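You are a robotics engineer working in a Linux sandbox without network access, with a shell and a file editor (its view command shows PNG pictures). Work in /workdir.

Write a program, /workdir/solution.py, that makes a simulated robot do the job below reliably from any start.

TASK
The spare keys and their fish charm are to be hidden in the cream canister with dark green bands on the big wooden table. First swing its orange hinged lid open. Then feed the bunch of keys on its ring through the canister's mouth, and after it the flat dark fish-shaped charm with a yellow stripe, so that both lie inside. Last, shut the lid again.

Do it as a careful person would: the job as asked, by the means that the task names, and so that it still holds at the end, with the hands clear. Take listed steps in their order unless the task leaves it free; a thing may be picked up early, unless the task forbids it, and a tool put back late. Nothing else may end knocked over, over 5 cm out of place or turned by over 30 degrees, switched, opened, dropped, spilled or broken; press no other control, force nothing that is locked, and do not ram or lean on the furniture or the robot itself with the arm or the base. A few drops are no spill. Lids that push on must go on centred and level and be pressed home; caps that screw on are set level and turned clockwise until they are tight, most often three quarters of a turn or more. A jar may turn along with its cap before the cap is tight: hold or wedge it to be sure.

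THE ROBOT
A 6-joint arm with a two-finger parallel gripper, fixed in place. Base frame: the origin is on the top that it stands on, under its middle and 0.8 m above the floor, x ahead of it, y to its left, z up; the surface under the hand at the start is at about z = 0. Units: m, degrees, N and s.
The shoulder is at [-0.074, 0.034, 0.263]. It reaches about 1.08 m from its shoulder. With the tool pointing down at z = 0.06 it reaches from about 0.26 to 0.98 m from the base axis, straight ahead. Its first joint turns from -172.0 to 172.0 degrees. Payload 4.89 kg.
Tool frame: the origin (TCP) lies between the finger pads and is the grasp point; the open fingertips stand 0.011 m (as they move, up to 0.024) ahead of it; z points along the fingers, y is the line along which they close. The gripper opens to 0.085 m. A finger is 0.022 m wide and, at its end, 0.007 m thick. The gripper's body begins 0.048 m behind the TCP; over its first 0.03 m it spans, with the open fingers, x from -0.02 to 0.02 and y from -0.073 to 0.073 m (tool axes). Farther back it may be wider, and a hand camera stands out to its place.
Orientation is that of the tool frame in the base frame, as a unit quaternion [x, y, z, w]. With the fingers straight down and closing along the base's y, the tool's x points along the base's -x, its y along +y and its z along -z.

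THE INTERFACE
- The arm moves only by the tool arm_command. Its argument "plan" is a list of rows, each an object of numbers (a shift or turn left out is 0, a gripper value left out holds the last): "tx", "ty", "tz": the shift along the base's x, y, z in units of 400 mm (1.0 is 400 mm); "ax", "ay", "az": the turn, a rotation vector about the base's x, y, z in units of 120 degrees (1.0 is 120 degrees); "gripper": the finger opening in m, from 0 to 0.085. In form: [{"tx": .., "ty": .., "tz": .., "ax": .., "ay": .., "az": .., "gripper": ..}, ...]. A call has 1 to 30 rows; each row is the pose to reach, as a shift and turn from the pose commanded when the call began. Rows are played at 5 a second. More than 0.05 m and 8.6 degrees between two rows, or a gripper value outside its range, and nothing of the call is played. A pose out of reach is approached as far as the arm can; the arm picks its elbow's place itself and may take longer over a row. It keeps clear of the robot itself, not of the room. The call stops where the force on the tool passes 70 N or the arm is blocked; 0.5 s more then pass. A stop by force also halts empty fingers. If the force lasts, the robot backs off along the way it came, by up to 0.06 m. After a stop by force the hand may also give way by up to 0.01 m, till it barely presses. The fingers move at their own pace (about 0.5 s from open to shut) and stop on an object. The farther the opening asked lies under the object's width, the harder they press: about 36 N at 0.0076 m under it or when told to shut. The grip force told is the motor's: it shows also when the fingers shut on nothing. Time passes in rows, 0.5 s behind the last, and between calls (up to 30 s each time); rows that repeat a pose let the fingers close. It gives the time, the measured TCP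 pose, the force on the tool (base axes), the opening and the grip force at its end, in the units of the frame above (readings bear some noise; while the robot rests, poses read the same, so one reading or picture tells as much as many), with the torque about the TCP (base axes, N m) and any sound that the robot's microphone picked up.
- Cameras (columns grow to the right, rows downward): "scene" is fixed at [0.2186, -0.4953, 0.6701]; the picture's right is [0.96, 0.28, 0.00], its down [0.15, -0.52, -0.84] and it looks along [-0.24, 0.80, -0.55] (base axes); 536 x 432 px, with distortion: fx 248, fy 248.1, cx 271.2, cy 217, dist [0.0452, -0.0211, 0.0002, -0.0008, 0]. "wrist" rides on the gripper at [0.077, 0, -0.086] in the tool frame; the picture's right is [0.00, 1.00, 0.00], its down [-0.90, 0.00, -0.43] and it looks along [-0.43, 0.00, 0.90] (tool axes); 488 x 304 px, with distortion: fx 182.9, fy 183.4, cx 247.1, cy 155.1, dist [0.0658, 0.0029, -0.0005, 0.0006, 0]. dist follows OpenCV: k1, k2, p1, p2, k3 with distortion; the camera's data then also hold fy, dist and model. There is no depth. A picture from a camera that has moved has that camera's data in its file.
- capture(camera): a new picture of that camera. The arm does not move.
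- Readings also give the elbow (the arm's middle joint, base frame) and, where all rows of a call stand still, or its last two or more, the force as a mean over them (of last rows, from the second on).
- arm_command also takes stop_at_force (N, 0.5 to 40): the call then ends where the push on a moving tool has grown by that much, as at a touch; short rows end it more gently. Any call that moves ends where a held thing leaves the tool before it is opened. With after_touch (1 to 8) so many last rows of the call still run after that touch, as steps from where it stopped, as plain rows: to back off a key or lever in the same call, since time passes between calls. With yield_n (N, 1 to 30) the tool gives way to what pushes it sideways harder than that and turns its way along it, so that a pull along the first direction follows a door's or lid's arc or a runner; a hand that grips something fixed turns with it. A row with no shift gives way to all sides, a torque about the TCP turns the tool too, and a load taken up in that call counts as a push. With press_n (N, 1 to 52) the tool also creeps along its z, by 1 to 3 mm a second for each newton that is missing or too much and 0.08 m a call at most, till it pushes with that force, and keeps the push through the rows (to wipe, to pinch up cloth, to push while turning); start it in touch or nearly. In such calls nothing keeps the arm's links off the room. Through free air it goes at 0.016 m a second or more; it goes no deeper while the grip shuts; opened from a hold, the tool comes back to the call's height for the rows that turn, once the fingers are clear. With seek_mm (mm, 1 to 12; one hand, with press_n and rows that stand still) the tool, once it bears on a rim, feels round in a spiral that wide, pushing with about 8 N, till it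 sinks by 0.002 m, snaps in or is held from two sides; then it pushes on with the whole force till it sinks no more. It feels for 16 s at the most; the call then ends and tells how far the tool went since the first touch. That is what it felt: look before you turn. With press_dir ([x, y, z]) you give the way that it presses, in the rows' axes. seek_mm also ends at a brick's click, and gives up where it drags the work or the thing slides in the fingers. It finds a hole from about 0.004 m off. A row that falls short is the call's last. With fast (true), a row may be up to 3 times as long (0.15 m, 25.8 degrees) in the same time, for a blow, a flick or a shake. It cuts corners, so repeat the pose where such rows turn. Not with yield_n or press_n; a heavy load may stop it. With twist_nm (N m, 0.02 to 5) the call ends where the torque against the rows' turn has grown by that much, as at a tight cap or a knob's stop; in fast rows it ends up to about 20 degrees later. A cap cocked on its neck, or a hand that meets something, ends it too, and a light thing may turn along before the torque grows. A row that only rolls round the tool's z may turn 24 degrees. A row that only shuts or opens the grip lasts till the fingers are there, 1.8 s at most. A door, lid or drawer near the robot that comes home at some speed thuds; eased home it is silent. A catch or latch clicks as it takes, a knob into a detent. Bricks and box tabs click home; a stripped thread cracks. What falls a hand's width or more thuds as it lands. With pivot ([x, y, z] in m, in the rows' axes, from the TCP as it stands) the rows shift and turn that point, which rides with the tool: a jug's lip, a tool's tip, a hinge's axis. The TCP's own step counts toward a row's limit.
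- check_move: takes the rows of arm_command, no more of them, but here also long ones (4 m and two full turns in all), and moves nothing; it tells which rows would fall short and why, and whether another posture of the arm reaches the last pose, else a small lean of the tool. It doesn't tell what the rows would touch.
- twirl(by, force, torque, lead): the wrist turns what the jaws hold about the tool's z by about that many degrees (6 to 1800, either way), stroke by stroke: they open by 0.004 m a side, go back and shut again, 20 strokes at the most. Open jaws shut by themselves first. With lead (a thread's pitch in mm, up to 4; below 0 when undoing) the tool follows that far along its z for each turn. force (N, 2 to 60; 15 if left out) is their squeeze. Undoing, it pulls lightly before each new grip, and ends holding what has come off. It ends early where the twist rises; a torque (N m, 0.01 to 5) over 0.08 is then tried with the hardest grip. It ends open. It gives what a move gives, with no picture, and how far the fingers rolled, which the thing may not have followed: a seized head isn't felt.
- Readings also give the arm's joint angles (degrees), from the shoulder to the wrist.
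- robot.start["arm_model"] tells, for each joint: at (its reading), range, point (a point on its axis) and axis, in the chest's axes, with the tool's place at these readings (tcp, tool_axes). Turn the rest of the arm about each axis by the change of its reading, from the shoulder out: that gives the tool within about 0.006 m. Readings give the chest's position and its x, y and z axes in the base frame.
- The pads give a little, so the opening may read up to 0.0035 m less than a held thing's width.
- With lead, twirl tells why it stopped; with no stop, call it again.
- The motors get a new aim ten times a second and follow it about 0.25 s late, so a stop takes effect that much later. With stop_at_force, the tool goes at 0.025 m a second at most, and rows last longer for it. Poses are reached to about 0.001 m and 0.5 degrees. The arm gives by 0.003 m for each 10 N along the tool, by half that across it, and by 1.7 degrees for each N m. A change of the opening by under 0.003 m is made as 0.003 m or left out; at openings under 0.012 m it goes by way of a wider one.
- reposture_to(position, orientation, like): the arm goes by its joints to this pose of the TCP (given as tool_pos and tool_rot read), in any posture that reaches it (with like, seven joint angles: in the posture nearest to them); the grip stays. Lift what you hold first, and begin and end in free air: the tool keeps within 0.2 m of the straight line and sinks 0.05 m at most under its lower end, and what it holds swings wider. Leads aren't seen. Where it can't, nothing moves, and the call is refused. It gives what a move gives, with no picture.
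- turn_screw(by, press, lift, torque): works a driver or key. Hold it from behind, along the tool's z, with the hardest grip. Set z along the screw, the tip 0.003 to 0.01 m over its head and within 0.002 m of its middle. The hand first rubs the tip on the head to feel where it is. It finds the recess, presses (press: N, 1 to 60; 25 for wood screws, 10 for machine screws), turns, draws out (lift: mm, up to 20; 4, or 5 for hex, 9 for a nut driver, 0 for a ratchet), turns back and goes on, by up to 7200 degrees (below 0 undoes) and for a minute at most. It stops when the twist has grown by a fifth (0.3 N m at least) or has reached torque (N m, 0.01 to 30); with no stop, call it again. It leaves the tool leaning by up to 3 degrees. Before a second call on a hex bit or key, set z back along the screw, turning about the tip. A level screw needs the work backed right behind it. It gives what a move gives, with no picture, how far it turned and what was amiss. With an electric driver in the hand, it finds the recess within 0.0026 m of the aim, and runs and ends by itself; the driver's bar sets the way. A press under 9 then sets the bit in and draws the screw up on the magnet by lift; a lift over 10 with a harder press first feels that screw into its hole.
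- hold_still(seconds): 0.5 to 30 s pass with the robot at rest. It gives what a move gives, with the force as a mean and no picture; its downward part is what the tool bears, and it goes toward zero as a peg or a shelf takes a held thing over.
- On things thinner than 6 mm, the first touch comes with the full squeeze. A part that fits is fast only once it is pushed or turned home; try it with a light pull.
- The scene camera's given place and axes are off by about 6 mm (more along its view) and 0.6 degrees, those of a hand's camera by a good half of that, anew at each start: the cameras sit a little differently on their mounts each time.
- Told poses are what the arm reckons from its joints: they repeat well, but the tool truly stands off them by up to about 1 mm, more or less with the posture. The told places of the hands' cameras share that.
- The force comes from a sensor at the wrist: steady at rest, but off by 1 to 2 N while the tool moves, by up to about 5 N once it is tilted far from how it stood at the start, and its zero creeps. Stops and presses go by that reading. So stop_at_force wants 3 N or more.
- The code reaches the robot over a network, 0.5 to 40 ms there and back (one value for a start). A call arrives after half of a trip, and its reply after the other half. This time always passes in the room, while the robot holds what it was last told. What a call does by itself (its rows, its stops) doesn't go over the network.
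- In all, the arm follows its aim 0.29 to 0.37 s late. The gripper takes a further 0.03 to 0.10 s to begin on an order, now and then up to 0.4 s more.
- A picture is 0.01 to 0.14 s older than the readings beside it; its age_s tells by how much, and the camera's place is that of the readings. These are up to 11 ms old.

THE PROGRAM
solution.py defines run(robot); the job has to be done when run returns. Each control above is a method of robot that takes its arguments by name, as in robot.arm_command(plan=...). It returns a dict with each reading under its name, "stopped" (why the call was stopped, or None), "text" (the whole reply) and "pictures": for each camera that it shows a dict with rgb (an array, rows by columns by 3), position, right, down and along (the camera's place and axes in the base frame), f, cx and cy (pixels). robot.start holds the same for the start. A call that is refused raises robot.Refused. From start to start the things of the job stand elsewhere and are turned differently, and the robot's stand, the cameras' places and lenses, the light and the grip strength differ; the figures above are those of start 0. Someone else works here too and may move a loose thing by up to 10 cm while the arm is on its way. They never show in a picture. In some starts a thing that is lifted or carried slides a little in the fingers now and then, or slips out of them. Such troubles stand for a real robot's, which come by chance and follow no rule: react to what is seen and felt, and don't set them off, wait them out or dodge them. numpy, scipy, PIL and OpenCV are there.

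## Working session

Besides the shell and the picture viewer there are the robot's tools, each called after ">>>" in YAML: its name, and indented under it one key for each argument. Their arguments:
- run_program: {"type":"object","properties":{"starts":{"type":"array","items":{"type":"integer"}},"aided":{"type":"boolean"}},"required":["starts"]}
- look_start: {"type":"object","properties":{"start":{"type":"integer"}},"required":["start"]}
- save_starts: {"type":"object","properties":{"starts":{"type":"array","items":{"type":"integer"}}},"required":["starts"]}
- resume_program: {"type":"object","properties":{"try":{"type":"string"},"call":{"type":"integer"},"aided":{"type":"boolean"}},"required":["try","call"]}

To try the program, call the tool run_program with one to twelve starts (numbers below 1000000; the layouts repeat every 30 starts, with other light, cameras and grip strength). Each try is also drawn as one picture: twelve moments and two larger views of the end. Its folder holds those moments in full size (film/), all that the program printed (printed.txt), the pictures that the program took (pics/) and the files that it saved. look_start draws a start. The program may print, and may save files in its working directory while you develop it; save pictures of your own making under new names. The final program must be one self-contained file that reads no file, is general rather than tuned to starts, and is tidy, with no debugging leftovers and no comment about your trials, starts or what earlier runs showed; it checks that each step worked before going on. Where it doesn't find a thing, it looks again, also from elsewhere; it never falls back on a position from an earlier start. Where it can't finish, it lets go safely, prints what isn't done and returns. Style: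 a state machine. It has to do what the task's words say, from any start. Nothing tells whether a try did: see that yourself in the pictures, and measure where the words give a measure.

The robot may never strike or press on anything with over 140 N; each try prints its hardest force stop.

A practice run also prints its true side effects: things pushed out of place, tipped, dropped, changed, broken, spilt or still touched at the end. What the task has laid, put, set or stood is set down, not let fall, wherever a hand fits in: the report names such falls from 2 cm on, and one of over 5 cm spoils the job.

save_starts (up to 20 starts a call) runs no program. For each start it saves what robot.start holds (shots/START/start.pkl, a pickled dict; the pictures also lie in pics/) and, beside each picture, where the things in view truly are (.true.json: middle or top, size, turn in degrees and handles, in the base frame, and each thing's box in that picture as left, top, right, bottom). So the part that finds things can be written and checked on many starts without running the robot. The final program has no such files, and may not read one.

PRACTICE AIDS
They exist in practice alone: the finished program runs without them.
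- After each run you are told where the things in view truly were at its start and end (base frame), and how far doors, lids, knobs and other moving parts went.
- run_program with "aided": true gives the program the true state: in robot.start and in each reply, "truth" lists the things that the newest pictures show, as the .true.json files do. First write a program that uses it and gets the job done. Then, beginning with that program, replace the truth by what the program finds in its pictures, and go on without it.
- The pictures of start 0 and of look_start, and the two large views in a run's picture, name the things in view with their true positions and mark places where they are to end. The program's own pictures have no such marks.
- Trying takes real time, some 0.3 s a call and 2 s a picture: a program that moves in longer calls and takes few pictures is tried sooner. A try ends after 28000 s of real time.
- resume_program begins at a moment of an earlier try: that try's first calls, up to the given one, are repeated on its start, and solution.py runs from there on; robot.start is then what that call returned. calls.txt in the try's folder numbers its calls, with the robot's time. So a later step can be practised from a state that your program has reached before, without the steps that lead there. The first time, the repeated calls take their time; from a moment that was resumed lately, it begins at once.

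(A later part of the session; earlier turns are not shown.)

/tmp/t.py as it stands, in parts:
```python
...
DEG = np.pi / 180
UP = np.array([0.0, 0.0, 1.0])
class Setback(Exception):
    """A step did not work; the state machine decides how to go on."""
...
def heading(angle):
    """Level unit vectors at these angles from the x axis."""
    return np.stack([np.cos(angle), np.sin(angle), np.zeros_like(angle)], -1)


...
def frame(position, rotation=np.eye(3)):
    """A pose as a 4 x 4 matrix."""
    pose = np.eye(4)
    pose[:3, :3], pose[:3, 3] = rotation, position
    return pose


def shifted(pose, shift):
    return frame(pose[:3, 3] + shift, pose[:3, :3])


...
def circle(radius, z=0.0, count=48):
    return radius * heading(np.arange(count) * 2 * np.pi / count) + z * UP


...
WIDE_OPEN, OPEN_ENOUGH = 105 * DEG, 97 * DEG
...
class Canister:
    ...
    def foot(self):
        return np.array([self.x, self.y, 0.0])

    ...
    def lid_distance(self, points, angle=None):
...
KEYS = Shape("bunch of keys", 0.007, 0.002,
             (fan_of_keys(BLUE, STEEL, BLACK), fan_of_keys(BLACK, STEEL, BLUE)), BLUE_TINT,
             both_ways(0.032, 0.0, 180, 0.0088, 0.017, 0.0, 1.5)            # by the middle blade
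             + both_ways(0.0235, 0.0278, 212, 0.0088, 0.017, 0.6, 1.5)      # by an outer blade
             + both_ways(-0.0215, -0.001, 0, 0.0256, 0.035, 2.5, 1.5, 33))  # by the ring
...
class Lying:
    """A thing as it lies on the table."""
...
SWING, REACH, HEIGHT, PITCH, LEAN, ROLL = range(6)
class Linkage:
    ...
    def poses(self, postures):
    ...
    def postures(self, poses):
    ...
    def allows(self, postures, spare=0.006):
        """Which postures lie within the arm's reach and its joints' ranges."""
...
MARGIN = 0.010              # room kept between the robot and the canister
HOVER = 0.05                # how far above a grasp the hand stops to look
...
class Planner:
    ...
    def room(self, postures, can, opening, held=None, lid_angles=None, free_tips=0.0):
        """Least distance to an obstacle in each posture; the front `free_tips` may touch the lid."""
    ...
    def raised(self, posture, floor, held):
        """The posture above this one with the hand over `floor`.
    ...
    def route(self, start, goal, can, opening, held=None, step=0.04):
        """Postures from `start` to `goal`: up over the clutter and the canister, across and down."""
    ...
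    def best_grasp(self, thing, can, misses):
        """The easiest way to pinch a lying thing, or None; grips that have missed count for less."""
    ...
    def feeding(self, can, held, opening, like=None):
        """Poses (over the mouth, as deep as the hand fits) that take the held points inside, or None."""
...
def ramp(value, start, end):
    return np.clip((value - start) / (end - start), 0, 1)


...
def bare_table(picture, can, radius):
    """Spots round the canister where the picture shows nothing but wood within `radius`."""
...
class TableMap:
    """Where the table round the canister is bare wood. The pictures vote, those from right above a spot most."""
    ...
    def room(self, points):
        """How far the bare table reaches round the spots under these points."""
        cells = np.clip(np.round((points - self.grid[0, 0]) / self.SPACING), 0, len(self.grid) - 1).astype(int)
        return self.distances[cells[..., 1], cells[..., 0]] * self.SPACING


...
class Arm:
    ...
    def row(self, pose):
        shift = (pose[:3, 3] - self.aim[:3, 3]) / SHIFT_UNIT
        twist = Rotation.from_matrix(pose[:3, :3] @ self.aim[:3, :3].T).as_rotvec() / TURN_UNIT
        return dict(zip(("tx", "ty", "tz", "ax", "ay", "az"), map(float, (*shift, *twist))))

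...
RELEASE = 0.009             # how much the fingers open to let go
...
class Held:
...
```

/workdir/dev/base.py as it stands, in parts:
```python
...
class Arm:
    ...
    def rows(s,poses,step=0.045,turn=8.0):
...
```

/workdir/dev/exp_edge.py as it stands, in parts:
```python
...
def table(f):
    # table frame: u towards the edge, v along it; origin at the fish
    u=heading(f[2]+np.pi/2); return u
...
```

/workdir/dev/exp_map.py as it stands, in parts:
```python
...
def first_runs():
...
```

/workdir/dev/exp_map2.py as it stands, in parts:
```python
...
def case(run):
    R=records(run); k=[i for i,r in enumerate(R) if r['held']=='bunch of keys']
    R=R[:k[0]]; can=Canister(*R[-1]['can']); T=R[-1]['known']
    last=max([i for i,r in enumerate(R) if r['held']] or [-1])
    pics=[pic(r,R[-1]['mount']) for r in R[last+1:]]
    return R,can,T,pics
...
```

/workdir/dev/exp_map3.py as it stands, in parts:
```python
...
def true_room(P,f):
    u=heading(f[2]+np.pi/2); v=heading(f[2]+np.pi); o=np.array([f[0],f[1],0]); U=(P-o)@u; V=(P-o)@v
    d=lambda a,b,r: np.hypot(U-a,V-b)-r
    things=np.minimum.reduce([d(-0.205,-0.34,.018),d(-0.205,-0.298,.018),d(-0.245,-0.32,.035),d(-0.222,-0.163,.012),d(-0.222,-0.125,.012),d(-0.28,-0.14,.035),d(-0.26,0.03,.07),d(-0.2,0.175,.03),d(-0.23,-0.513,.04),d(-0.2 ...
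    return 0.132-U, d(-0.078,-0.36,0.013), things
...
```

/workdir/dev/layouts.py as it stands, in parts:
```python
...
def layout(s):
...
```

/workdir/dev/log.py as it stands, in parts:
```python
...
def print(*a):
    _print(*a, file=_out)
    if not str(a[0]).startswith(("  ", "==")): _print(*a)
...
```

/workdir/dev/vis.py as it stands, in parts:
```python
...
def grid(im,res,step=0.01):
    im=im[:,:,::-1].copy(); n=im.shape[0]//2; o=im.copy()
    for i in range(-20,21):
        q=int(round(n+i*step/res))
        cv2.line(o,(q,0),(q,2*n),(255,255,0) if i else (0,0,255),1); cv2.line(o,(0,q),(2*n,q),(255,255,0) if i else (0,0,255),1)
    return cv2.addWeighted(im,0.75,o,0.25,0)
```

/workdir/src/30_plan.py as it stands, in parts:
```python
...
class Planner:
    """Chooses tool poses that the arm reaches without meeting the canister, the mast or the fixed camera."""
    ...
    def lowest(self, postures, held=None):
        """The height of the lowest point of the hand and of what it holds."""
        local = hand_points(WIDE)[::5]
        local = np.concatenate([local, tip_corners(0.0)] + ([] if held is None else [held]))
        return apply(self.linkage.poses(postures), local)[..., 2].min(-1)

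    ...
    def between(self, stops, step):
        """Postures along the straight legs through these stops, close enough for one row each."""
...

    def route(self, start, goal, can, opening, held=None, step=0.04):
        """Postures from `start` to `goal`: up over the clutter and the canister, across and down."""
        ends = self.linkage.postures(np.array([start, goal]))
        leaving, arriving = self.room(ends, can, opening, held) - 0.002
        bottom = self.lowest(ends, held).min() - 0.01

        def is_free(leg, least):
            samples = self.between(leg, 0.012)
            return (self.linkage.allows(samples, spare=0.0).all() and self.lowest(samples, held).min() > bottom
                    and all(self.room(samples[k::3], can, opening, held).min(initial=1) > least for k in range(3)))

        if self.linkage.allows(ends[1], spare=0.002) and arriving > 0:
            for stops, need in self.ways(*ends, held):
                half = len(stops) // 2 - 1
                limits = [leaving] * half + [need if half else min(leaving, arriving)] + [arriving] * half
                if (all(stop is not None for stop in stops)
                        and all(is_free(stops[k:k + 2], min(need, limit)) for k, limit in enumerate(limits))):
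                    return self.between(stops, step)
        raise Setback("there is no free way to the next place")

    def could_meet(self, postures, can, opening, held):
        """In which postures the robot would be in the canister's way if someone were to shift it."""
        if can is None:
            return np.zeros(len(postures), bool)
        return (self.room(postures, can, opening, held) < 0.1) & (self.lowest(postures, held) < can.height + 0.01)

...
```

View /workdir/runs/036_start326/pics/000_scene.png

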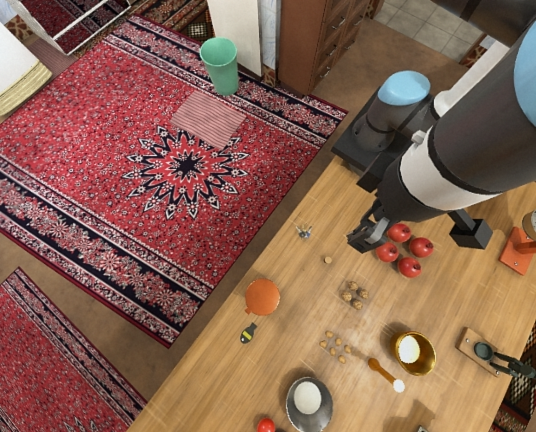

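```bash
cd /workdir; grep -h MOVED runs/0[23]*/printed.txt | grep "tea canister" | awk '{print $6}' | sort | uniq -c; grep MOVED runs/0[23]*/printed.txt | grep "tea canister" | cut -c1-190 | head -40
```

```text
      2 check_canister
      3 find_thing
      9 lift_lid
      7 pick
      2 push_lid_open
runs/020_start15/printed.txt:MOVED call 15 t 38 lift_lid tea canister [0.107, 0.686] 111.0 -> [0.092, 0.741] 111.0 tool [0.2  0.72 0.18] [0.18 0.71 0.15]
runs/020_start24/printed.txt:MOVED call 31 t 77 lift_lid tea canister [-0.013, 0.774] -5.0 -> [0.038, 0.758] -4.0 tool [-0.03  0.66  0.17] [-0.02  0.7   0.14]
runs/020_start27/printed.txt:MOVED call 170 t 410 pick tea canister [0.116, 0.889] -116.0 -> [0.129, 0.912] -115.0 tool [0.05 1.   0.02] [0.05 1.   0.02]
runs/020_start27/printed.txt:MOVED call 174 t 424 pick tea canister [0.129, 0.912] -115.0 -> [0.133, 0.908] -117.0 tool [0.07 0.96 0.17] [0.08 0.95 0.12]
runs/021_start2/printed.txt:MOVED call 30 t 74 lift_lid tea canister [0.589, 0.545] -152.0 -> [0.683, 0.538] -150.0 tool [0.54 0.63 0.18] [0.55 0.61 0.15]
runs/022_start17/printed.txt:MOVED call 35 t 84 push_lid_open tea canister [0.092, 0.716] -165.0 -> [0.057, 0.674] -163.0 tool [0.08 0.74 0.25] [0.08 0.74 0.2 ]
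runs/022_start17/printed.txt:MOVED call 37 t 86 push_lid_open tea canister [0.057, 0.674] -163.0 -> [0.049, 0.664] -162.0 tool [0.08 0.74 0.2 ] [0.08 0.74 0.25]
runs/022_start21/printed.txt:MOVED call 8 t 26 lift_lid tea canister [0.08, 0.716] -107.0 -> [0.016, 0.748] -107.0 tool [0.03 0.7  0.22] [-0.02  0.74  0.18]
runs/023_start31/printed.txt:MOVED call 12 t 35 check_canister tea canister [0.469, -0.525] -57.0 -> [0.532, -0.568] -57.0 tool [ 0.39 -0.58  0.18] [ 0.49 -0.61  0.21]
runs/023_start56/printed.txt:MOVED call 39 t 86 find_thing tea canister [0.037, 0.711] 168.0 -> [0.032, 0.708] 170.0 tool [0.05 0.61 0.3 ] [0.02 0.64 0.26]
runs/023_start56/printed.txt:MOVED call 42 t 95 pick tea canister [0.032, 0.707] 169.0 -> [0.03, 0.68] 177.0 tool [0.01 0.65 0.22] [0.08 0.58 0.19]
runs/023_start56/printed.txt:MOVED call 43 t 98 pick tea canister [0.03, 0.68] 177.0 -> [0.025, 0.713] 175.0 tool [0.08 0.58 0.19] [0.11 0.54 0.12]
runs/023_start57/printed.txt:MOVED call 47 t 113 pick tea canister [0.114, 0.873] -116.0 -> [0.105, 0.823] -110.0 tool [0.07 0.8  0.22] [0.02 0.78 0.12]
runs/025_start62/printed.txt:MOVED call 8 t 22 pick tea canister [0.589, 0.545] -152.0 -> [0.599, 0.47] -152.0 tool [0.58 0.47 0.22] [0.72 0.57 0.18]
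runs/026_start60/printed.txt:MOVED call 31 t 82 pick tea canister [0.427, 0.49] 156.0 -> [0.478, 0.485] 150.0 tool [0.48 0.32 0.18] [0.42 0.35 0.08]
runs/026_start72/printed.txt:MOVED call 8 t 22 lift_lid tea canister [0.461, 0.489] -122.0 -> [0.512, 0.467] -122.0 tool [0.49 0.41 0.22] [0.44 0.47 0.19]
runs/027_start73/printed.txt:MOVED call 9 t 22 find_thing tea canister [0.436, 0.433] 34.0 -> [0.468, 0.378] 35.0 tool [0.38 0.45 0.22] [0.42 0.37 0.19]
runs/027_start73/printed.txt:MOVED call 33 t 67 find_thing tea canister [0.468, 0.378] 35.0 -> [0.472, 0.38] 36.0 tool [0.36 0.34 0.08] [0.4  0.34 0.08]
runs/029_start82/printed.txt:MOVED call 8 t 24 lift_lid tea canister [0.472, 0.566] -43.0 -> [0.483, 0.62] -43.0 tool [0.42 0.59 0.22] [0.41 0.49 0.18]
runs/029_start84/printed.txt:MOVED call 57 t 123 lift_lid tea canister [-0.012, 0.776] -4.0 -> [-0.011, 0.781] -4.0 tool [-0.05  0.67  0.17] [-0.04  0.7   0.15]
runs/029_start84/printed.txt:MOVED call 73 t 152 lift_lid tea canister [-0.011, 0.781] -4.0 -> [-0.011, 0.785] -3.0 tool [-0.05  0.68  0.17] [-0.04  0.71  0.14]
runs/029_start85/printed.txt:MOVED call 11 t 28 check_canister tea canister [0.426, 0.515] 144.0 -> [0.363, 0.534] 144.0 tool [0.48 0.59 0.18] [0.39 0.58 0.21]
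runs/034_start202/printed.txt:MOVED call 11 t 27 lift_lid tea canister [0.472, 0.566] -43.0 -> [0.539, 0.551] -44.0 tool [0.41 0.49 0.18] [0.42 0.51 0.15]
```

```bash
cd /workdir; cat src/40_picture.py; cat dev/data.py; sed -n 1,90p src/15_things.py
```

```text
# ------------------------------------------------------------------------------------ pictures

ORANGE, CREAM = range(2)


def ramp(value, start, end):
    return np.clip((value - start) / (end - start), 0, 1)


def paints(rgb):
    """How much each pixel looks like the lid's orange and like the body's cream."""
    red, green, blue = np.moveaxis(rgb + 1, -1, 0)
    hue, saturation = (green - blue) / np.maximum(red - blue, 1), 1 - blue / red
    orange = ramp(np.abs(hue - 0.33), 0.19, 0.08) * ramp(saturation, 0.5, 0.68) * ramp(red, 30, 60)
    cream = ramp(saturation, 0.5, 0.38) * ramp(green / red, 0.72, 0.82) * ramp(green, 40, 80)
    return np.dstack([orange, cream]).astype(np.float32)


class Picture:
    """A camera's picture with its place; `tool` and `opening` are given for the hand's camera."""

    def __init__(self, shot, tool=None, opening=WIDE):
        self.shot, self.tool = shot, tool
        self.axes = np.array([shot["right"], shot["down"], shot["along"]], float)
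        self.eye, self.mount_error = np.array(shot["position"], float), np.zeros(3)
        self.rgb = np.asarray(shot["rgb"], np.float32)
        self.paints = paints(cv2.GaussianBlur(self.rgb, (0, 0), 0.6))
        self.clear = np.ones(self.rgb.shape[:2], np.uint8)
        if tool is not None:
            for finger in finger_sections(opening):
                for near, far in zip(finger[:4], finger[1:5]):
                    self.hide(apply(tool, np.concatenate([near, far])))
            self.clear[int(self.project(apply(tool, np.array([[0.02, 0.0, -0.04]])))[0, 1]):] = 0
            self.clear = cv2.erode(self.clear, np.ones((13, 13), np.uint8))

    def hide(self, points):
        """Leave out the part of the picture that a convex body with these corners covers."""
        cv2.fillConvexPoly(self.clear, cv2.convexHull(self.project(points).round().astype(np.int32)), 0)

    def correct(self, mount_error):
        """Allow for how far the hand's camera sits from its told place (tool axes)."""
        self.eye = np.array(self.shot["position"]) + self.tool[:3, :3] @ mount_error
        self.mount_error = mount_error.copy()
        return self

    def project(self, points):
        """Pixel positions; points behind the camera or far off its axis land outside the picture."""
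        x, y, depth = np.moveaxis((points - self.eye) @ self.axes.T, -1, 0)
        depth = np.maximum(depth, 1e-6)
        x, y = x / depth, y / depth
        k1, k2, p1, p2, k3 = self.shot["dist"]
        square = x * x + y * y
        far_off = np.maximum(1, np.sqrt(square) / 2)
        x, y, square = x / far_off, y / far_off, square / far_off ** 2
        gain = 1 + square * (k1 + square * (k2 + square * k3))
        column = self.shot["cx"] + self.shot["f"] * (x * gain + 2 * p1 * x * y + p2 * (square + 2 * x * x))
        row = self.shot["cy"] + self.shot["fy"] * (y * gain + 2 * p2 * x * y + p1 * (square + 2 * y * y))
        return np.stack([column, row], -1).astype(np.float32)

    def sample(self, points, image=None):
        """The picture's values at a two-dimensional array of points, and which of them it shows."""
        pixels = self.project(points)
        values = cv2.remap(self.rgb if image is None else image, pixels, None, cv2.INTER_LINEAR,
                           borderMode=cv2.BORDER_REPLICATE)
        return values, cv2.remap(self.clear, pixels, None, cv2.INTER_NEAREST) > 0


def level_grid(middle, radius, spacing, yaw=0.0):
    """A square of points round `middle`; columns run along `yaw` and rows to the left of it."""
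    steps = np.arange(-round(radius / spacing), round(radius / spacing) + 1) * spacing
    return middle + steps[None, :, None] * heading(yaw) + steps[:, None, None] * heading(yaw + np.pi / 2)


import sys,glob,pickle,os,numpy as np,cv2
sys.path[:0]=['/tmp','/workdir/dev']
import t
from t import *
from mont import mont
np.set_printoptions(precision=4,suppress=True,linewidth=200)
NAMES={'bunch of keys':'bunch of keys','fish':'fish magnet'}
def records(run):
    out=[]
    with open(f'/workdir/runs/{run}/log.pkl','rb') as f:
        while True:
            try: r=pickle.load(f)
            except EOFError: break
            r['run']=run; r['T']={}
            for x in r['truth'] or []: r['T'].setdefault(x['name'],x)
            out.append(r)
    return out
def runs(pattern='*'):
    return sorted(p.split('/')[-2] for p in glob.glob(f'/workdir/runs/{pattern}/log.pkl') if p.split('/')[-2][:3] not in ('012','014','015','017'))
def pic(r,err=None):
    p=Picture(r['shot'],r['tool'],r['opening'])
    return p if err is None else p.correct(err)
def true_can(r):
    T=r['known']
    if 'tea canister lid' not in T: return None
    l=T['tea canister lid']; ax=np.array(l['axis']); u=unit(np.array([-ax[1],ax[0]]))
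    if 'tea canister' in T and ('tea canister' in r['T'] or 'tea canister lid' not in r['T']):
        c=T['tea canister']['centre']; yaw=np.radians(T['tea canister']['yaw']-90)
    else: c=np.array(l['pivot'][:2])+0.054*u; yaw=np.arctan2(u[1],u[0])
    return Canister(float(c[0]),float(c[1]),float(yaw),float(np.radians(max(l['now'],0))))
def bgr(x): return np.clip(x,0,255).astype(np.uint8)[:,:,::-1].copy()
# ------------------------------------------------------------------------ the keys and the fish

WOOD, STEEL, BRASS, BLACK = (200, 150, 92), (180, 172, 150), (225, 195, 130), (70, 68, 60)
BLUE, YELLOW, WHITE = (105, 120, 175), (195, 180, 45), (240, 240, 225)
BLUE_TINT, YELLOW_TINT = 2, 3       # layers of tints()


@dataclass(frozen=True)
class Grip:
    """A place to pinch a thing, in its own frame; `yaw` is the direction of the tool's x."""
    x: float
    y: float
    yaw: float
    width: float
    opening: float
    cost: float
    least_tilt: float       # in degrees, where only a corner of the pads has room on the thing


@dataclass(frozen=True, eq=False)
class Shape:
    """A flat thing. Each of its two faces is a list of (colour, corners in mm), from the bottom up."""
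    name: str
    height: float
    edge: float             # how high it is where it is pinched
    faces: tuple
    mark: int               # the tint that tells it from other things
    grips: tuple

    @property
    def outline(self):
        corners = np.concatenate([part for _, part in self.faces[0]]).astype(np.float32)
        hull = cv2.convexHull(corners)[:, 0] / 1000
        return np.column_stack([hull, np.zeros(len(hull))])


def both_ways(x, y, yaw, width, opening, cost, blind_cost=0.0, least_tilt=0.0):
    """A grip, and the same with the hand turned about, where the camera sees less of the thing."""
    return (Grip(x, y, yaw * DEG, width, opening, cost, least_tilt),
            Grip(x, y, (yaw + 180) * DEG, width, opening, cost + blind_cost, least_tilt))


def disc(x, y, radius):
    return circle(radius, count=16)[:, :2] + (x, y)


def symmetric(half):
    return np.array(half + [(x, -y) for x, y in half[::-1]], float)


def fan_of_keys(*heads):
    """Three keys on a ring, with heads of these colours."""
    parts = [(STEEL, disc(-21, -1, 13)), (WOOD, disc(-21, -1, 12))]
    for angle, head, blade in zip((-32, 0, 32), heads, (STEEL, BRASS, STEEL)):
        swung = turn(UP, angle * DEG)[:2, :2].T
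        parts.append((blade, symmetric([(27, 4.2), (54, 4), (56, 1.5)]) @ swung + (-21, 0)))
        parts.append((head, symmetric([(5, 8), (8, 11), (25, 11), (28, 6)]) @ swung + (-21, 0)))
    return parts


KEYS = Shape("bunch of keys", 0.007, 0.002,
             (fan_of_keys(BLUE, STEEL, BLACK), fan_of_keys(BLACK, STEEL, BLUE)), BLUE_TINT,
             both_ways(0.032, 0.0, 180, 0.0088, 0.017, 0.0, 1.5)            # by the middle blade
             + both_ways(0.0235, 0.0278, 212, 0.0088, 0.017, 0.6, 1.5)      # by an outer blade
             + both_ways(-0.0215, -0.001, 0, 0.0256, 0.035, 2.5, 1.5, 33))  # by the ring

FISH_BODY = (BLACK, symmetric([(-35, 3), (-28, 13), (-16, 18), (-3, 19.5), (9, 17), (18, 9.5), (35, 11)]))
FISH_FACE = [FISH_BODY, (YELLOW, symmetric([(-14, 16), (-2, 16)])), (WHITE, disc(-26.5, 4.5, 3.7))]
FISH = Shape("fish", 0.006, 0.005, (FISH_FACE, [FISH_BODY]), YELLOW_TINT,
             both_ways(-0.005, 0.0, 0, 0.039, 0.052, 0.0)                   # across the body
             + both_ways(0.029, 0.0, 180, 0.020, 0.034, 0.9, 0.7)           # by the tail
             + both_ways(0.0005, 0.0, 90, 0.069, 0.081, 3.0)                # from nose to tail
             + sum((both_ways(-0.005, 0.0, skew, 0.039, 0.052 + (skew / 400) ** 2, (skew / 20) ** 2)
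                    for skew in np.outer((-1, 1), (8, 12, 18, 24, 32, 40, 44, 48)).flat), ()))      # askew


@dataclass(frozen=True)
class Lying:
    """A thing as it lies on the table."""
    shape: Shape
    x: float
    y: float
    yaw: float
    face: int = 0

    @property
    def pose(self):
        return frame([self.x, self.y, self.shape.height / 2], turn(UP, self.yaw))
```

```bash
cd /workdir; cat > dev/exp_carry3.py <<'EOF'
import sys,time; sys.path.insert(0,'/workdir/dev')
from exp_map3 import *
got=first_runs()
rng=np.random.default_rng(0); SC=rng.exponential(1,1500)[:,None]*heading(rng.uniform(0,7,1500))
def risk(pts,f,can):
    land=pts[:,None]+0.22*pts[:,2,None,None]*SC; e,c,t=true_room(land,f)
    return np.mean(np.where(e<0.005,1,np.where(c<0.025,0.4,np.where(t<0.02,0.15,0))),1)
class P2(Planner):
    def ways(self,first,last,held):
        if self.par: 
            for n,w in enumerate(self.low_ways(first,last,held)): self.n=n; yield w
        self.n=-1
        yield from super().ways(first,last,held)
    def low_ways(self,first,last,held):
        zs,base,keep,pen,parts,count,stride=self.par; can,table=self.can,self.table
        start,goal=self.linkage.poses(np.array([first,last]))[:,:3,3]
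        rises=start*[1,1,0]+np.concatenate([np.zeros((1,3))]+[circle(r,count=12) for r in (0.05,0.09)])
        d=np.linalg.norm((rises-can.foot)[:,:2],axis=1); rises=rises[d>=min(d[0]-keep,0.21)]
        turns=can.foot+np.concatenate([circle(r,count=18) for r in (0.07,0.12,0.17,0.22)])
        stops=np.array([[start,a+0.185*UP,b+z*UP,goal] for a in rises for b in turns for z in zs])
        pts=np.linspace(stops[:,:-1],stops[:,1:],10)
        lid=can.lid_distance(pts[:,:,1:]).min((0,2))
        cost=((np.exp(-table.room(pts)/(0.25*pts[...,2]))+base).mean(0)*np.linalg.norm(np.diff(stops,axis=1),axis=-1)).sum(-1)
        cost+=pen*ramp(lid,0.075,0.04)
        order=[k for k in np.argsort(cost) if lid[k]>0.04]
        for k in order[:count:stride]:
            for part in parts:
                out=[]
                for p,spot in ((first,stops[k,1]),(first+part*(last-first),stops[k,2])):
                    pose=self.linkage.poses(p); q=self.linkage.postures(frame([spot[0],spot[1],0.1],pose[:3,:3])); q[PITCH:]=p[PITCH:]
                    out.append(self.raised(q,max(spot[2]-0.035,0),held))
                yield [first,*out,last],2*MARGIN
pars=[None,((0.185,),0.05,0.04,0.03,(0.7,0.0),400,4),((0.185,),0.05,0.04,0.03,(1.0,),400,4),((0.185,),0.05,0.04,0.03,(1.0,0.5),400,4),((0.185,),0.05,0.04,0.0,(1.0,),600,4),((0.185,0.23),0.05,0.04,0.03,(1.0,),400,4),((0.185,),0.05,0.0,0.03,(1.0,),400,4)]
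tot=[]
for s in range(30):
    R,can,T,pics=case(got[s]); d,c,k,f=layout(s); P=P2(d)
    K=Lying(KEYS,*k); kk=T['bunch of keys']; can=Canister(*c,WIDE_OPEN) if s==12 else can
    if s!=12: K=Lying(KEYS,*kk['centre'][:2],kk['yaw']*DEG)
    g=P.best_grasp(K,can,Counter())
    h=Held(K,g.pose,g.grip.width); over,_=P.feeding(can,h.points,h.width+RELEASE); now=shifted(g.pose,HOVER*UP)
    P.can=can; P.table=TableMap(pics,can,K.pose[:3,3]); row=[]; txt=''
    for par in pars:
        P.par=par; t0=time.process_time(); r=P.route(now,over,can,h.width,h.points,0.025); dt=time.process_time()-t0
        Tt=P.linkage.poses(r); pts=Tt[:,:3,3]-0.022*UP; pts=pts[np.linalg.norm((pts-can.foot)[:,:2],axis=1)>0.04]
        rk=risk(pts,f,can); row.append((rk.sum(),rk.mean(),rk[:15].mean(),dt)); txt+=' | %3d z%.2f %2.0f'%(P.n,pts[:,2].max(),100*rk.mean())
    print('%2d'%s,txt,'over z %.3f'%over[2,3]); tot.append(row)
print(np.mean(tot,0).T)
EOF
time python3 dev/exp_carry3.py
```

```text
 0  |  -1 z0.28  3 |  46 z0.19  3 |  50 z0.19 10 |  19 z0.18  2 |  45 z0.19 14 |  63 z0.23  5 |  36 z0.19  6 over z 0.217
 1  |  -1 z0.17  2 |   0 z0.16  1 |   0 z0.16  1 |   0 z0.16  1 |   0 z0.16  1 |   0 z0.16  1 |   0 z0.16  1 over z 0.197
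 2  |  -1 z0.17  0 |   4 z0.17  0 |   2 z0.18  0 |   4 z0.18  0 |   2 z0.18  0 |   2 z0.18  0 |   0 z0.18  0 over z 0.211
 3  |  -1 z0.17  4 |   0 z0.17  1 |   0 z0.17  1 |   0 z0.17  1 |   0 z0.17  1 |   0 z0.17  1 |   0 z0.17  1 over z 0.197
 4  |  -1 z0.17  5 |   0 z0.16  1 |   0 z0.16  1 |   0 z0.16  1 |   0 z0.16  1 |   0 z0.16  1 |   0 z0.16  1 over z 0.197
 5  |  -1 z0.17  3 |   0 z0.16  1 |   0 z0.16  1 |   0 z0.16  1 |   0 z0.16  1 |   0 z0.16  1 |   0 z0.16  1 over z 0.197
 6  |  -1 z0.17 34 |   0 z0.16 16 |   0 z0.16 15 |   0 z0.16 15 |   0 z0.16 15 |   0 z0.16 15 |   0 z0.16 33 over z 0.197
 7  |  -1 z0.19 18 |   8 z0.18  5 |   4 z0.18  5 |   8 z0.18  5 |  10 z0.18  6 |   6 z0.18  7 |   3 z0.18  6 over z 0.207
 8  |  -1 z0.18  1 |   0 z0.18  1 |   0 z0.18  1 |   0 z0.18  1 |   0 z0.18  1 |   0 z0.18  1 |   0 z0.18  1 over z 0.205
 9  |  -1 z0.17  4 |   0 z0.16  1 |   0 z0.16  1 |   0 z0.16  1 |   0 z0.16  1 |   0 z0.16  1 |   0 z0.16  1 over z 0.197
10  |  -1 z0.26  3 |   0 z0.17  0 |   0 z0.18  0 |   0 z0.18  0 |   0 z0.18  0 |   0 z0.18  0 |   0 z0.18  0 over z 0.216
11  |  -1 z0.17  0 |   0 z0.17  0 |   0 z0.17  0 |   0 z0.17  0 |   0 z0.17  0 |   0 z0.17  0 |   0 z0.17  0 over z 0.202
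12  |  -1 z0.32 13 |  -1 z0.32 13 |  -1 z0.32 13 |  91 z0.19  4 |  -1 z0.32 13 |  50 z0.23  1 |  -1 z0.32 13 over z 0.217
13  |  -1 z0.17  1 |   2 z0.17  1 |   1 z0.17  1 |   2 z0.17  1 |   1 z0.17  1 |   4 z0.21  1 |   0 z0.17  1 over z 0.207
14  |  -1 z0.17  4 |   0 z0.16  1 |   0 z0.16  1 |   0 z0.16  1 |   0 z0.16  1 |   0 z0.16  1 |   0 z0.16  1 over z 0.197
15  |  -1 z0.25  4 |   4 z0.17  4 |   2 z0.17  5 |   4 z0.17  5 |   3 z0.17  4 |   2 z0.17  4 |   2 z0.17  5 over z 0.197
16  |  -1 z0.17  5 |   1 z0.16  1 |   1 z0.16  2 |   1 z0.16  1 |   3 z0.16  1 |   1 z0.16  2 |   3 z0.16  2 over z 0.197
17  |  -1 z0.28  5 |  22 z0.16  3 |  11 z0.17  3 |  22 z0.17  3 |  23 z0.17  2 |   8 z0.20  2 |   5 z0.17  1 over z 0.197
18  |  -1 z0.28  2 |   2 z0.17  0 |   0 z0.17  0 |   0 z0.17  0 |   0 z0.17  0 |   0 z0.17  0 |   0 z0.17  0 over z 0.197
19  |  -1 z0.17  1 |   0 z0.17  1 |   0 z0.17  1 |   0 z0.17  1 |   0 z0.17  1 |   0 z0.17  1 |   0 z0.17  1 over z 0.197
20  |  -1 z0.22  2 |   0 z0.16  1 |   0 z0.16  2 |   0 z0.16  2 |   6 z0.17  4 |   0 z0.16  2 |   0 z0.16  2 over z 0.197
21  |  -1 z0.22  9 |   0 z0.16  1 |   0 z0.16  1 |   0 z0.16  1 |   0 z0.16  1 |   0 z0.16  1 |   0 z0.16  1 over z 0.197
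22  |  -1 z0.18  6 |   0 z0.17  2 |   0 z0.18  2 |   0 z0.18  2 |   0 z0.18  2 |   0 z0.18  2 |   0 z0.18  2 over z 0.206
23  |  -1 z0.18  1 |   0 z0.18  1 |   0 z0.19  1 |   0 z0.19  1 |   0 z0.19  1 |   0 z0.19  1 |   0 z0.19  1 over z 0.216
24  |  -1 z0.17  4 |   0 z0.16  1 |   0 z0.16  1 |   0 z0.16  1 |   0 z0.16  1 |   0 z0.16  1 |   0 z0.16  1 over z 0.197
25  |  -1 z0.28  5 |  10 z0.17  2 |   0 z0.17  1 |   0 z0.17  1 |  10 z0.17  2 |   0 z0.17  1 |   0 z0.17  1 over z 0.197
26  |  -1 z0.28  9 |  70 z0.17 45 |  30 z0.17 31 |  60 z0.17 31 |  31 z0.17 40 |  13 z0.20  2 |  30 z0.17 31 over z 0.197
27  |  -1 z0.17  1 |   0 z0.17  0 |   0 z0.17  0 |   0 z0.17  0 |   0 z0.17  0 |   0 z0.17  0 |   0 z0.17  0 over z 0.207
28  |  -1 z0.25  4 |   0 z0.16  2 |   0 z0.16  2 |   0 z0.16  2 |   0 z0.16  2 |   0 z0.16  2 |   0 z0.16  3 over z 0.197
29  |  -1 z0.17  5 |   0 z0.17  3 |   0 z0.17  3 |   0 z0.17  3 |   0 z0.17  3 |   0 z0.17  3 |   0 z0.17  3 over z 0.197
[[1.1443 0.9848 1.0345 0.8043 1.2234 0.5103 1.0908]
 [0.0521 0.0376 0.0356 0.0295 0.0405 0.0205 0.0405]
 [0.0547 0.0281 0.0287 0.02   0.0282 0.0192 0.0342]
 [0.0459 0.1469 0.1094 0.1261 0.1238 0.1083 0.093 ]]
real	0m54.410s
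user	0m54.218s
sys	0m0.329s
```

```bash
cd /workdir; python3 - <<'EOF'
import re
p='src/30_plan.py'; s=open(p).read()
old=s[s.index("    def route(self"):s.index("    def could_meet")]
new='''    def detours(self, plain, can, held, table):
        """Lists of stops round the open lid on which a load is safer than on the plain way; the safest first."""
        first, last = plain[0], plain[-1]
        plain_places = self.linkage.poses(np.array(plain))[:, :3, 3]
        start, goal = plain_places[[0, -1]]
        rises = start * [1, 1, 0] + np.concatenate([circle(0.0, 0.185, 1), circle(0.05, 0.185, 12),
                                                    circle(0.09, 0.185, 12)])
        from_can = np.linalg.norm((rises - can.foot)[:, :2], axis=1)
        rises = rises[from_can > min(from_can[0] - 0.04, 0.21)]
        bends = can.foot + np.concatenate([circle(radius, z, 18) for radius in (0.07, 0.12, 0.17, 0.22)
                                           for z in (0.185, 0.23)])
        places = np.array([(start, rise, bend, goal) for rise in rises for bend in bends])
        from_lid = can.lid_distance(np.linspace(places[:, 1:-1], places[:, 2:], 10)).min((0, 2))
        hazards = table.hazard(places) + 0.03 * ramp(from_lid, 0.075, 0.04)
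        order = np.argsort(hazards)
        for k in order[(hazards[order] < table.hazard(plain_places)) & (from_lid[order] > 0.04)][:400:4]:
            stops = []
            for like, (x, y, z) in zip((first, last), places[k, 1:3]):
                posture = self.linkage.postures(frame([x, y, 0.1], self.linkage.poses(like)[:3, :3]))
                posture[PITCH:] = like[PITCH:]
                stops.append(self.raised(posture, z - 0.035, held))
            yield [first, *stops, last]

    def route(self, start, goal, can, opening, held=None, step=0.04, table=None):
        """Postures from `start` to `goal`: up over the clutter and the canister, across and down.

        With a map of the table, the way stays as low and as far over bare wood as it can.
        """
        ends = self.linkage.postures(np.array([start, goal]))
        leaving, arriving = self.room(ends, can, opening, held) - 0.002
        bottom = self.lowest(ends, held).min() - 0.01

        def leg_is_free(leg, least):
            samples = self.between(leg, 0.012)
            return (self.linkage.allows(samples, spare=0.0).all() and self.lowest(samples, held).min() > bottom
                    and all(self.room(samples[k::3], can, opening, held).min(initial=1) > least for k in range(3)))

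        def is_free(stops, need):
            half = len(stops) // 2 - 1
            limits = [leaving] * half + [need if half else min(leaving, arriving)] + [arriving] * half
            return (all(stop is not None for stop in stops)
                    and all(leg_is_free(stops[k:k + 2], min(need, limit)) for k, limit in enumerate(limits)))

        if self.linkage.allows(ends[1], spare=0.002) and arriving > 0:
            for plain, need in self.ways(*ends, held):
                if is_free(plain, need):
                    detours = self.detours(plain, can, held, table) if table else []
                    return self.between(next((way for way in detours if is_free(way, 2 * MARGIN)), plain), step)
        raise Setback("there is no free way to the next place")

'''
s=s.replace(old,new); open(p,'w').write(s)
p='src/50_sight.py'; s=open(p).read()
s=s.rstrip('\n')+'''

    def hazard(self, places):
        """A measure of the harm that a load could come to if it fell on the way through these places."""
        points = np.linspace(places[..., :-1, :], places[..., 1:, :], 10)
        bouncing_off = np.exp(-self.room(points) / (0.25 * points[..., 2])).mean(0)
        return ((bouncing_off + 0.05) * np.linalg.norm(np.diff(places, axis=-2), axis=-1)).sum(-1)


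'''
open(p,'w').write(s)
EOF
dev/build.sh
cat > dev/exp_carry4.py <<'EOF'
import sys,time; sys.path.insert(0,'/workdir/dev')
from exp_map3 import *
from multiprocessing import Pool
got=first_runs()
rng=np.random.default_rng(0); SC=rng.exponential(1,1500)[:,None]*heading(rng.uniform(0,7,1500))
def risk(pts,f,can):
    land=pts[:,None]+0.22*pts[:,2,None,None]*SC; e,c,t=true_room(land,f)
    return np.mean(np.where(e<0.005,1,np.where(c<0.025,0.4,np.where(t<0.02,0.15,0))),1)
def one(s):
    R,can,T,pics=case(got[s]); d,c,k,f=layout(s); P=Planner(d); rng=np.random.default_rng(s)
    K=Lying(KEYS,*k); kk=T['bunch of keys']; can=Canister(*c,WIDE_OPEN) if s==12 else can
    if s!=12: K=Lying(KEYS,*kk['centre'][:2],kk['yaw']*DEG)
    K0=K; rows=[]; txt=''
    for i in range(int(sys.argv[1])):
        if i:
            while True:
                x=K0.pose[:3,3]+rng.uniform(0.03,0.12)*heading(rng.uniform(0,7)); K=Lying(KEYS,x[0],x[1],rng.uniform(0,7))
                if min(true_room(x,f))>0.04 and np.linalg.norm(x-can.foot)>0.11: break
        g=P.best_grasp(K,can,Counter())
        if g is None: continue
        h=Held(K,g.pose,g.grip.width); w=P.feeding(can,h.points,h.width+RELEASE); now=shifted(g.pose,HOVER*UP)
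        if w is None: continue
        table=TableMap(pics,can,K0.pose[:3,3]); row=[]
        for tb in (None,table):
            t0=time.process_time(); r=P.route(now,w[0],can,h.width,h.points,0.025,tb); dt=time.process_time()-t0
            Tt=P.linkage.poses(r); pts=Tt[:,:3,3]-0.022*UP; pts=pts[np.linalg.norm((pts-can.foot)[:,:2],axis=1)>0.04]
            rk=risk(pts,f,can); row.append((rk.sum(),rk.mean(),rk[:15].mean(),dt,len(r))); txt+=' z%.2f %2.0f'%(pts[:,2].max(),100*rk.mean())
        txt+=' |'; rows.append(row)
    print('%2d'%s,txt,flush=True); return rows
if __name__=='__main__':
    out=Pool(2).map(one,range(30),1)
    print(np.mean([o[0] for o in out],0).T); print(np.mean([r for o in out for r in o[1:]],0).T); print(np.max([r for o in out for r in o],0).T)
EOF
time python3 dev/exp_carry4.py 6
```

```text
1667 solution.py
 1  z0.17  2 z0.16  1 | z0.17  3 z0.16  1 | z0.17  4 z0.16  1 | z0.17 12 z0.16  2 | z0.17  2 z0.16  1 | z0.17  1 z0.17  1 |
 0  z0.28  3 z0.23  5 | z0.28  4 z0.17  2 | z0.25  8 z0.16  2 | z0.28  4 z0.18  2 | z0.28  3 z0.20  3 | z0.28  4 z0.17  3 |
 2  z0.17  0 z0.17  0 | z0.17  0 z0.16  0 | z0.19  1 z0.16  0 | z0.22  9 z0.16  2 | z0.17  0 z0.18  0 | z0.22 12 z0.17  4 |
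 3  z0.17  4 z0.17  1 | z0.17  2 z0.16  4 | z0.17  4 z0.17  4 | z0.17  4 z0.16  1 | z0.17  3 z0.17  1 | z0.17  3 z0.16  1 |
 4  z0.17  5 z0.16  1 | z0.17  2 z0.17  2 | z0.17 22 z0.16  3 | z0.17  3 z0.17  3 | z0.17  4 z0.16  1 | z0.22  1 z0.16  1 |
 5  z0.17  3 z0.17  3 | z0.17  4 z0.16  1 | z0.17  5 z0.16  2 | z0.16  2 z0.16  2 | z0.17  2 z0.17  2 | z0.17  5 z0.16  2 |
 6  z0.17 34 z0.16 15 | z0.17  3 z0.17  3 | z0.17  3 z0.16  1 | z0.17  1 z0.16  2 | z0.17  0 z0.22  2 | z0.17  1 z0.17  1 |
 7  z0.19 18 z0.18  7 | z0.18 12 z0.22  4 | z0.18  4 z0.22  2 | z0.20  3 z0.23  4 | z0.18 14 z0.22  5 | z0.20  4 z0.20  4 |
 8  z0.18  1 z0.18  1 | z0.17  4 z0.17  1 | z0.17  1 z0.17  1 | z0.17  6 z0.16  2 | z0.17  6 z0.16  2 | z0.17  2 z0.17  1 |
 9  z0.17  4 z0.16  1 | z0.17  1 z0.16  1 | z0.18  0 z0.19  0 | z0.17  0 z0.16  0 | z0.17  1 z0.16  1 | z0.18  1 z0.18  1 |
10  z0.26  3 z0.18  0 | z0.26  1 z0.18  0 | z0.26  2 z0.18  0 | z0.29  5 z0.18  0 | z0.22  0 z0.18  0 | z0.23  0 z0.18  0 |
11  z0.17  0 z0.17  0 | z0.17  0 z0.17  0 | z0.17  0 z0.16  0 | z0.17  0 z0.16  0 | z0.19  0 z0.18  0 | z0.18  2 z0.17  1 |
13  z0.17  1 z0.17  1 | z0.17  1 z0.18  1 | z0.17  1 z0.17  1 | z0.18  2 z0.18  1 | z0.18  3 z0.18  1 | z0.18  1 z0.18  1 |
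12  z0.32 13 z0.23  1 | z0.28  7 z0.18  1 | z0.29  1 z0.20  0 | z0.28  4 z0.21  1 | z0.28 11 z0.18  2 | z0.29  7 z0.18  2 |
14  z0.17  4 z0.16  1 | z0.17  6 z0.16  1 | z0.17  2 z0.17  1 | z0.18  3 z0.18  1 | z0.17  2 z0.16  1 | z0.17  1 z0.16  1 |
15  z0.25  4 z0.17  4 | z0.19  4 z0.20  4 | z0.25  3 z0.20  3 | z0.17 23 z0.17  4 | z0.17  9 z0.20  5 | z0.28  7 z0.17  5 |
16  z0.17  5 z0.16  2 | z0.17  1 z0.17  1 | z0.17  7 z0.16  2 | z0.17 12 z0.17  3 | z0.17  7 z0.17  3 | z0.18  5 z0.18  2 |
17  z0.28  5 z0.20  2 | z0.31 20 z0.19  1 | z0.28  7 z0.20  2 | z0.28  9 z0.21  1 | z0.28 22 z0.17  1 | z0.28  8 z0.17  2 |
18  z0.28  2 z0.17  0 | z0.28  2 z0.20  0 | z0.28  2 z0.18  0 | z0.28  3 z0.17  1 | z0.28  2 z0.22  1 | z0.22  1 z0.17  0 |
19  z0.17  1 z0.17  1 | z0.17  1 z0.17  1 | z0.17  1 z0.17  1 | z0.17  3 z0.17  1 | z0.17  1 z0.17  1 | z0.17  3 z0.17  1 |
20  z0.22  2 z0.16  2 | z0.22  2 z0.16  1 | z0.23  2 z0.18  1 | z0.25  2 z0.16  1 | z0.22  2 z0.16  1 | z0.28  6 z0.16  1 |
21  z0.22  9 z0.16  1 | z0.19  6 z0.16  1 | z0.22 12 z0.17  1 | z0.20  9 z0.18  1 | z0.22 14 z0.16  1 | z0.19  7 z0.16  1 |
22  z0.18  6 z0.18  2 | z0.25  3 z0.17  2 | z0.17  0 z0.16  0 | z0.22  1 z0.16  0 | z0.17  0 z0.16  0 | z0.17  1 z0.16  0 |
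23  z0.18  1 z0.19  1 | z0.18  2 z0.19  1 | z0.19  2 z0.20  2 | z0.18  3 z0.18  1 | z0.18  3 z0.19  1 | z0.18  2 z0.19  1 |
24  z0.17  4 z0.16  1 | z0.17  1 z0.17  1 | z0.17  1 z0.16  1 | z0.17  2 z0.16  1 | z0.18  6 z0.17  1 | z0.17  2 z0.16  1 |
25  z0.28  5 z0.17  1 | z0.28  7 z0.17  1 | z0.28  8 z0.17  1 | z0.28  3 z0.17  1 | z0.28  3 z0.17  1 | z0.28  4 z0.17  1 |
26  z0.28  9 z0.20  2 | z0.28  8 z0.28  8 | z0.28  6 z0.28  6 | z0.28  4 z0.20  4 | z0.28  5 z0.20  2 | z0.28  6 z0.20  1 |
27  z0.17  1 z0.17  0 | z0.17  0 z0.17  0 | z0.22 10 z0.19  2 | z0.18  1 z0.19  1 | z0.17  0 z0.18  0 | z0.22  3 z0.18  0 |
28  z0.25  4 z0.16  2 | z0.25  3 z0.16  0 | z0.17  1 z0.16  0 | z0.25  8 z0.16  1 | z0.19  3 z0.17  0 | z0.19  1 z0.16  0 |
29  z0.17  5 z0.17  3 | z0.17  8 z0.17  2 | z0.17  6 z0.17  3 | z0.17  5 z0.17  1 | z0.17  7 z0.17  3 | z0.17  5 z0.17  2 |
[[ 1.1443  0.5112]
 [ 0.0521  0.021 ]
 [ 0.0547  0.0198]
 [ 0.0527  0.1476]
 [27.0667 27.8667]]
[[ 0.8531  0.3406]
 [ 0.0423  0.015 ]
 [ 0.0411  0.0153]
 [ 0.0465  0.106 ]
 [24.8867 25.3333]]
[[ 7.7223  2.7115]
 [ 0.339   0.1522]
 [ 0.339   0.1522]
 [ 0.2922  0.9402]
 [51.     46.    ]]
real	1m34.425s
user	3m3.945s
sys	0m0.683s
```

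```bash
cd /workdir; cat > dev/exp_spots.py <<'EOF'
import sys,time; sys.path.insert(0,'/workdir/dev')
from exp_map3 import *
got=first_runs(); tot=[]
for s in range(30):
    R,can,T,pics=case(got[s]); d,c,k,f=layout(s); lay=np.array(T['bunch of keys']['centre'])*[1,1,0]; txt=''
    P=Planner(d); x,y=can.foot[:2]-P.linkage.hub[:2]; outward=heading(np.arctan2(y,x)); row=[]
    def best(spots):
        spots=np.array([p for p in spots if np.linalg.norm(p-can.foot)>0.15]).reshape(-1,3)
        if not len(spots): return 0,9,9
        tr=np.minimum.reduce(true_room(spots,f)); o=np.argsort(np.linalg.norm(spots-lay,axis=1)+0.5*spots@outward)[:24]
        return len(spots),tr.min(),tr[o].min()
    a=[best(bare_table(p,can,0.06)) for p in pics]
    m=TableMap(pics,can,lay); g=m.grid[::5,::5].reshape(-1,3); b=best(g[m.room(g)>0.06])
    m=TableMap(pics[-2:],can,lay); b2=best(g[m.room(g)>0.06])
    print('%2d'%s,'old n %3d worst %.3f firsts %.3f'%(max(x[0] for x in a),min(x[1] for x in a),min(x[2] for x in a)),'| all n %3d worst %.3f firsts %.3f'%b,'| two n %3d worst %.3f firsts %.3f'%b2)
EOF
python3 dev/exp_spots.py; grep -l "== set_aside" runs/0[23]*/log.txt
```

```text
 0 old n  23 worst 0.077 firsts 0.077 | all n 230 worst -0.353 firsts 0.072 | two n  14 worst 0.072 firsts 0.072
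 1 old n  16 worst 0.066 firsts 0.066 | all n 181 worst -0.154 firsts 0.071 | two n  40 worst 0.074 firsts 0.077
 2 old n  28 worst 0.078 firsts 0.078 | all n 199 worst -0.164 firsts 0.051 | two n   3 worst 0.056 firsts 0.056
 3 old n  10 worst 0.075 firsts 0.075 | all n 144 worst -0.179 firsts 0.074 | two n  37 worst -0.051 firsts 0.071
 4 old n  18 worst 0.078 firsts 0.078 | all n 168 worst -0.085 firsts 0.061 | two n  46 worst 0.070 firsts 0.070
 5 old n   9 worst 0.064 firsts 0.064 | all n 142 worst -0.136 firsts 0.068 | two n  14 worst 0.088 firsts 0.088
 6 old n   5 worst 0.080 firsts 0.080 | all n 172 worst -0.218 firsts 0.064 | two n   7 worst 0.078 firsts 0.078
 7 old n  28 worst 0.070 firsts 0.070 | all n 161 worst -0.080 firsts 0.072 | two n  23 worst 0.066 firsts 0.066
 8 old n   3 worst 0.072 firsts 0.072 | all n 140 worst -0.404 firsts 0.080 | two n  44 worst 0.069 firsts 0.080
 9 old n   3 worst 0.076 firsts 0.076 | all n 161 worst -0.238 firsts 0.070 | two n   7 worst 0.084 firsts 0.084
10 old n  29 worst 0.068 firsts 0.068 | all n 269 worst -0.356 firsts 0.075 | two n  18 worst 0.069 firsts 0.069
11 old n   5 worst 0.094 firsts 0.094 | all n 171 worst -0.397 firsts 0.066 | two n   0 worst 9.000 firsts 9.000
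12 old n  17 worst 0.061 firsts 0.061 | all n 171 worst -0.176 firsts 0.056 | two n   0 worst 9.000 firsts 9.000
13 old n   1 worst 0.074 firsts 0.074 | all n 185 worst -0.182 firsts 0.071 | two n   2 worst 0.065 firsts 0.065
14 old n   6 worst 0.068 firsts 0.068 | all n 230 worst -0.223 firsts 0.112 | two n  72 worst 0.066 firsts 0.084
15 old n   7 worst 0.070 firsts 0.070 | all n 208 worst -0.103 firsts 0.065 | two n  51 worst 0.065 firsts 0.065
16 old n  43 worst 0.063 firsts 0.063 | all n 235 worst -0.091 firsts 0.074 | two n  43 worst 0.055 firsts 0.055
17 old n   7 worst 0.065 firsts 0.065 | all n 188 worst -0.118 firsts 0.075 | two n  37 worst 0.090 firsts 0.090
18 old n  11 worst 0.066 firsts 0.066 | all n 226 worst -0.143 firsts 0.065 | two n  20 worst 0.070 firsts 0.070
19 old n  20 worst 0.077 firsts 0.077 | all n 108 worst -0.124 firsts 0.074 | two n  43 worst 0.074 firsts 0.074
20 old n   5 worst 0.073 firsts 0.073 | all n 178 worst -0.257 firsts 0.080 | two n  35 worst 0.082 firsts 0.089
21 old n  10 worst 0.074 firsts 0.074 | all n 213 worst -0.079 firsts 0.070 | two n  25 worst 0.067 firsts 0.067
22 old n   8 worst -0.117 firsts -0.117 | all n 233 worst -0.388 firsts 0.065 | two n   1 worst 0.093 firsts 0.093
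23 old n  27 worst 0.072 firsts 0.072 | all n 251 worst -0.228 firsts 0.060 | two n  18 worst 0.080 firsts 0.080
24 old n   4 worst 0.078 firsts 0.078 | all n  93 worst -0.099 firsts 0.070 | two n  44 worst 0.070 firsts 0.070
25 old n  13 worst -0.047 firsts -0.047 | all n 305 worst -0.405 firsts 0.071 | two n  48 worst 0.067 firsts 0.086
26 old n   7 worst 0.078 firsts 0.078 | all n 229 worst -0.120 firsts 0.071 | two n  42 worst 0.069 firsts 0.069
27 old n  33 worst 0.072 firsts 0.072 | all n 208 worst -0.097 firsts 0.057 | two n  12 worst 0.056 firsts 0.056
28 old n  31 worst 0.062 firsts 0.062 | all n 223 worst -0.234 firsts 0.072 | two n  20 worst 0.069 firsts 0.069
29 old n  22 worst -0.039 firsts -0.039 | all n 157 worst -0.163 firsts -0.163 | two n   2 worst -0.149 firsts -0.149
runs/020_start15/log.txt
runs/020_start24/log.txt
runs/021_start2/log.txt
runs/021_start3/log.txt
runs/021_start4/log.txt
runs/021_start5/log.txt
runs/022_start16/log.txt
runs/022_start17/log.txt
runs/022_start21/log.txt
runs/022_start27/log.txt
runs/023_start46/log.txt
runs/023_start57/log.txt
runs/023_start58/log.txt
runs/025_start62/log.txt
runs/025_start63/log.txt
runs/025_start76/log.txt
runs/025_start87/log.txt
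runs/026_start64/log.txt
runs/026_start65/log.txt
runs/029_start77/log.txt
runs/029_start84/log.txt
runs/029_start88/log.txt
runs/030_start63/log.txt
runs/030_start76/log.txt
runs/030_start84/log.txt
runs/030_start88/log.txt
runs/031_start92/log.txt
runs/031_start93/log.txt
runs/031_start94/log.txt
runs/031_start95/log.txt
runs/034_start202/log.txt
```

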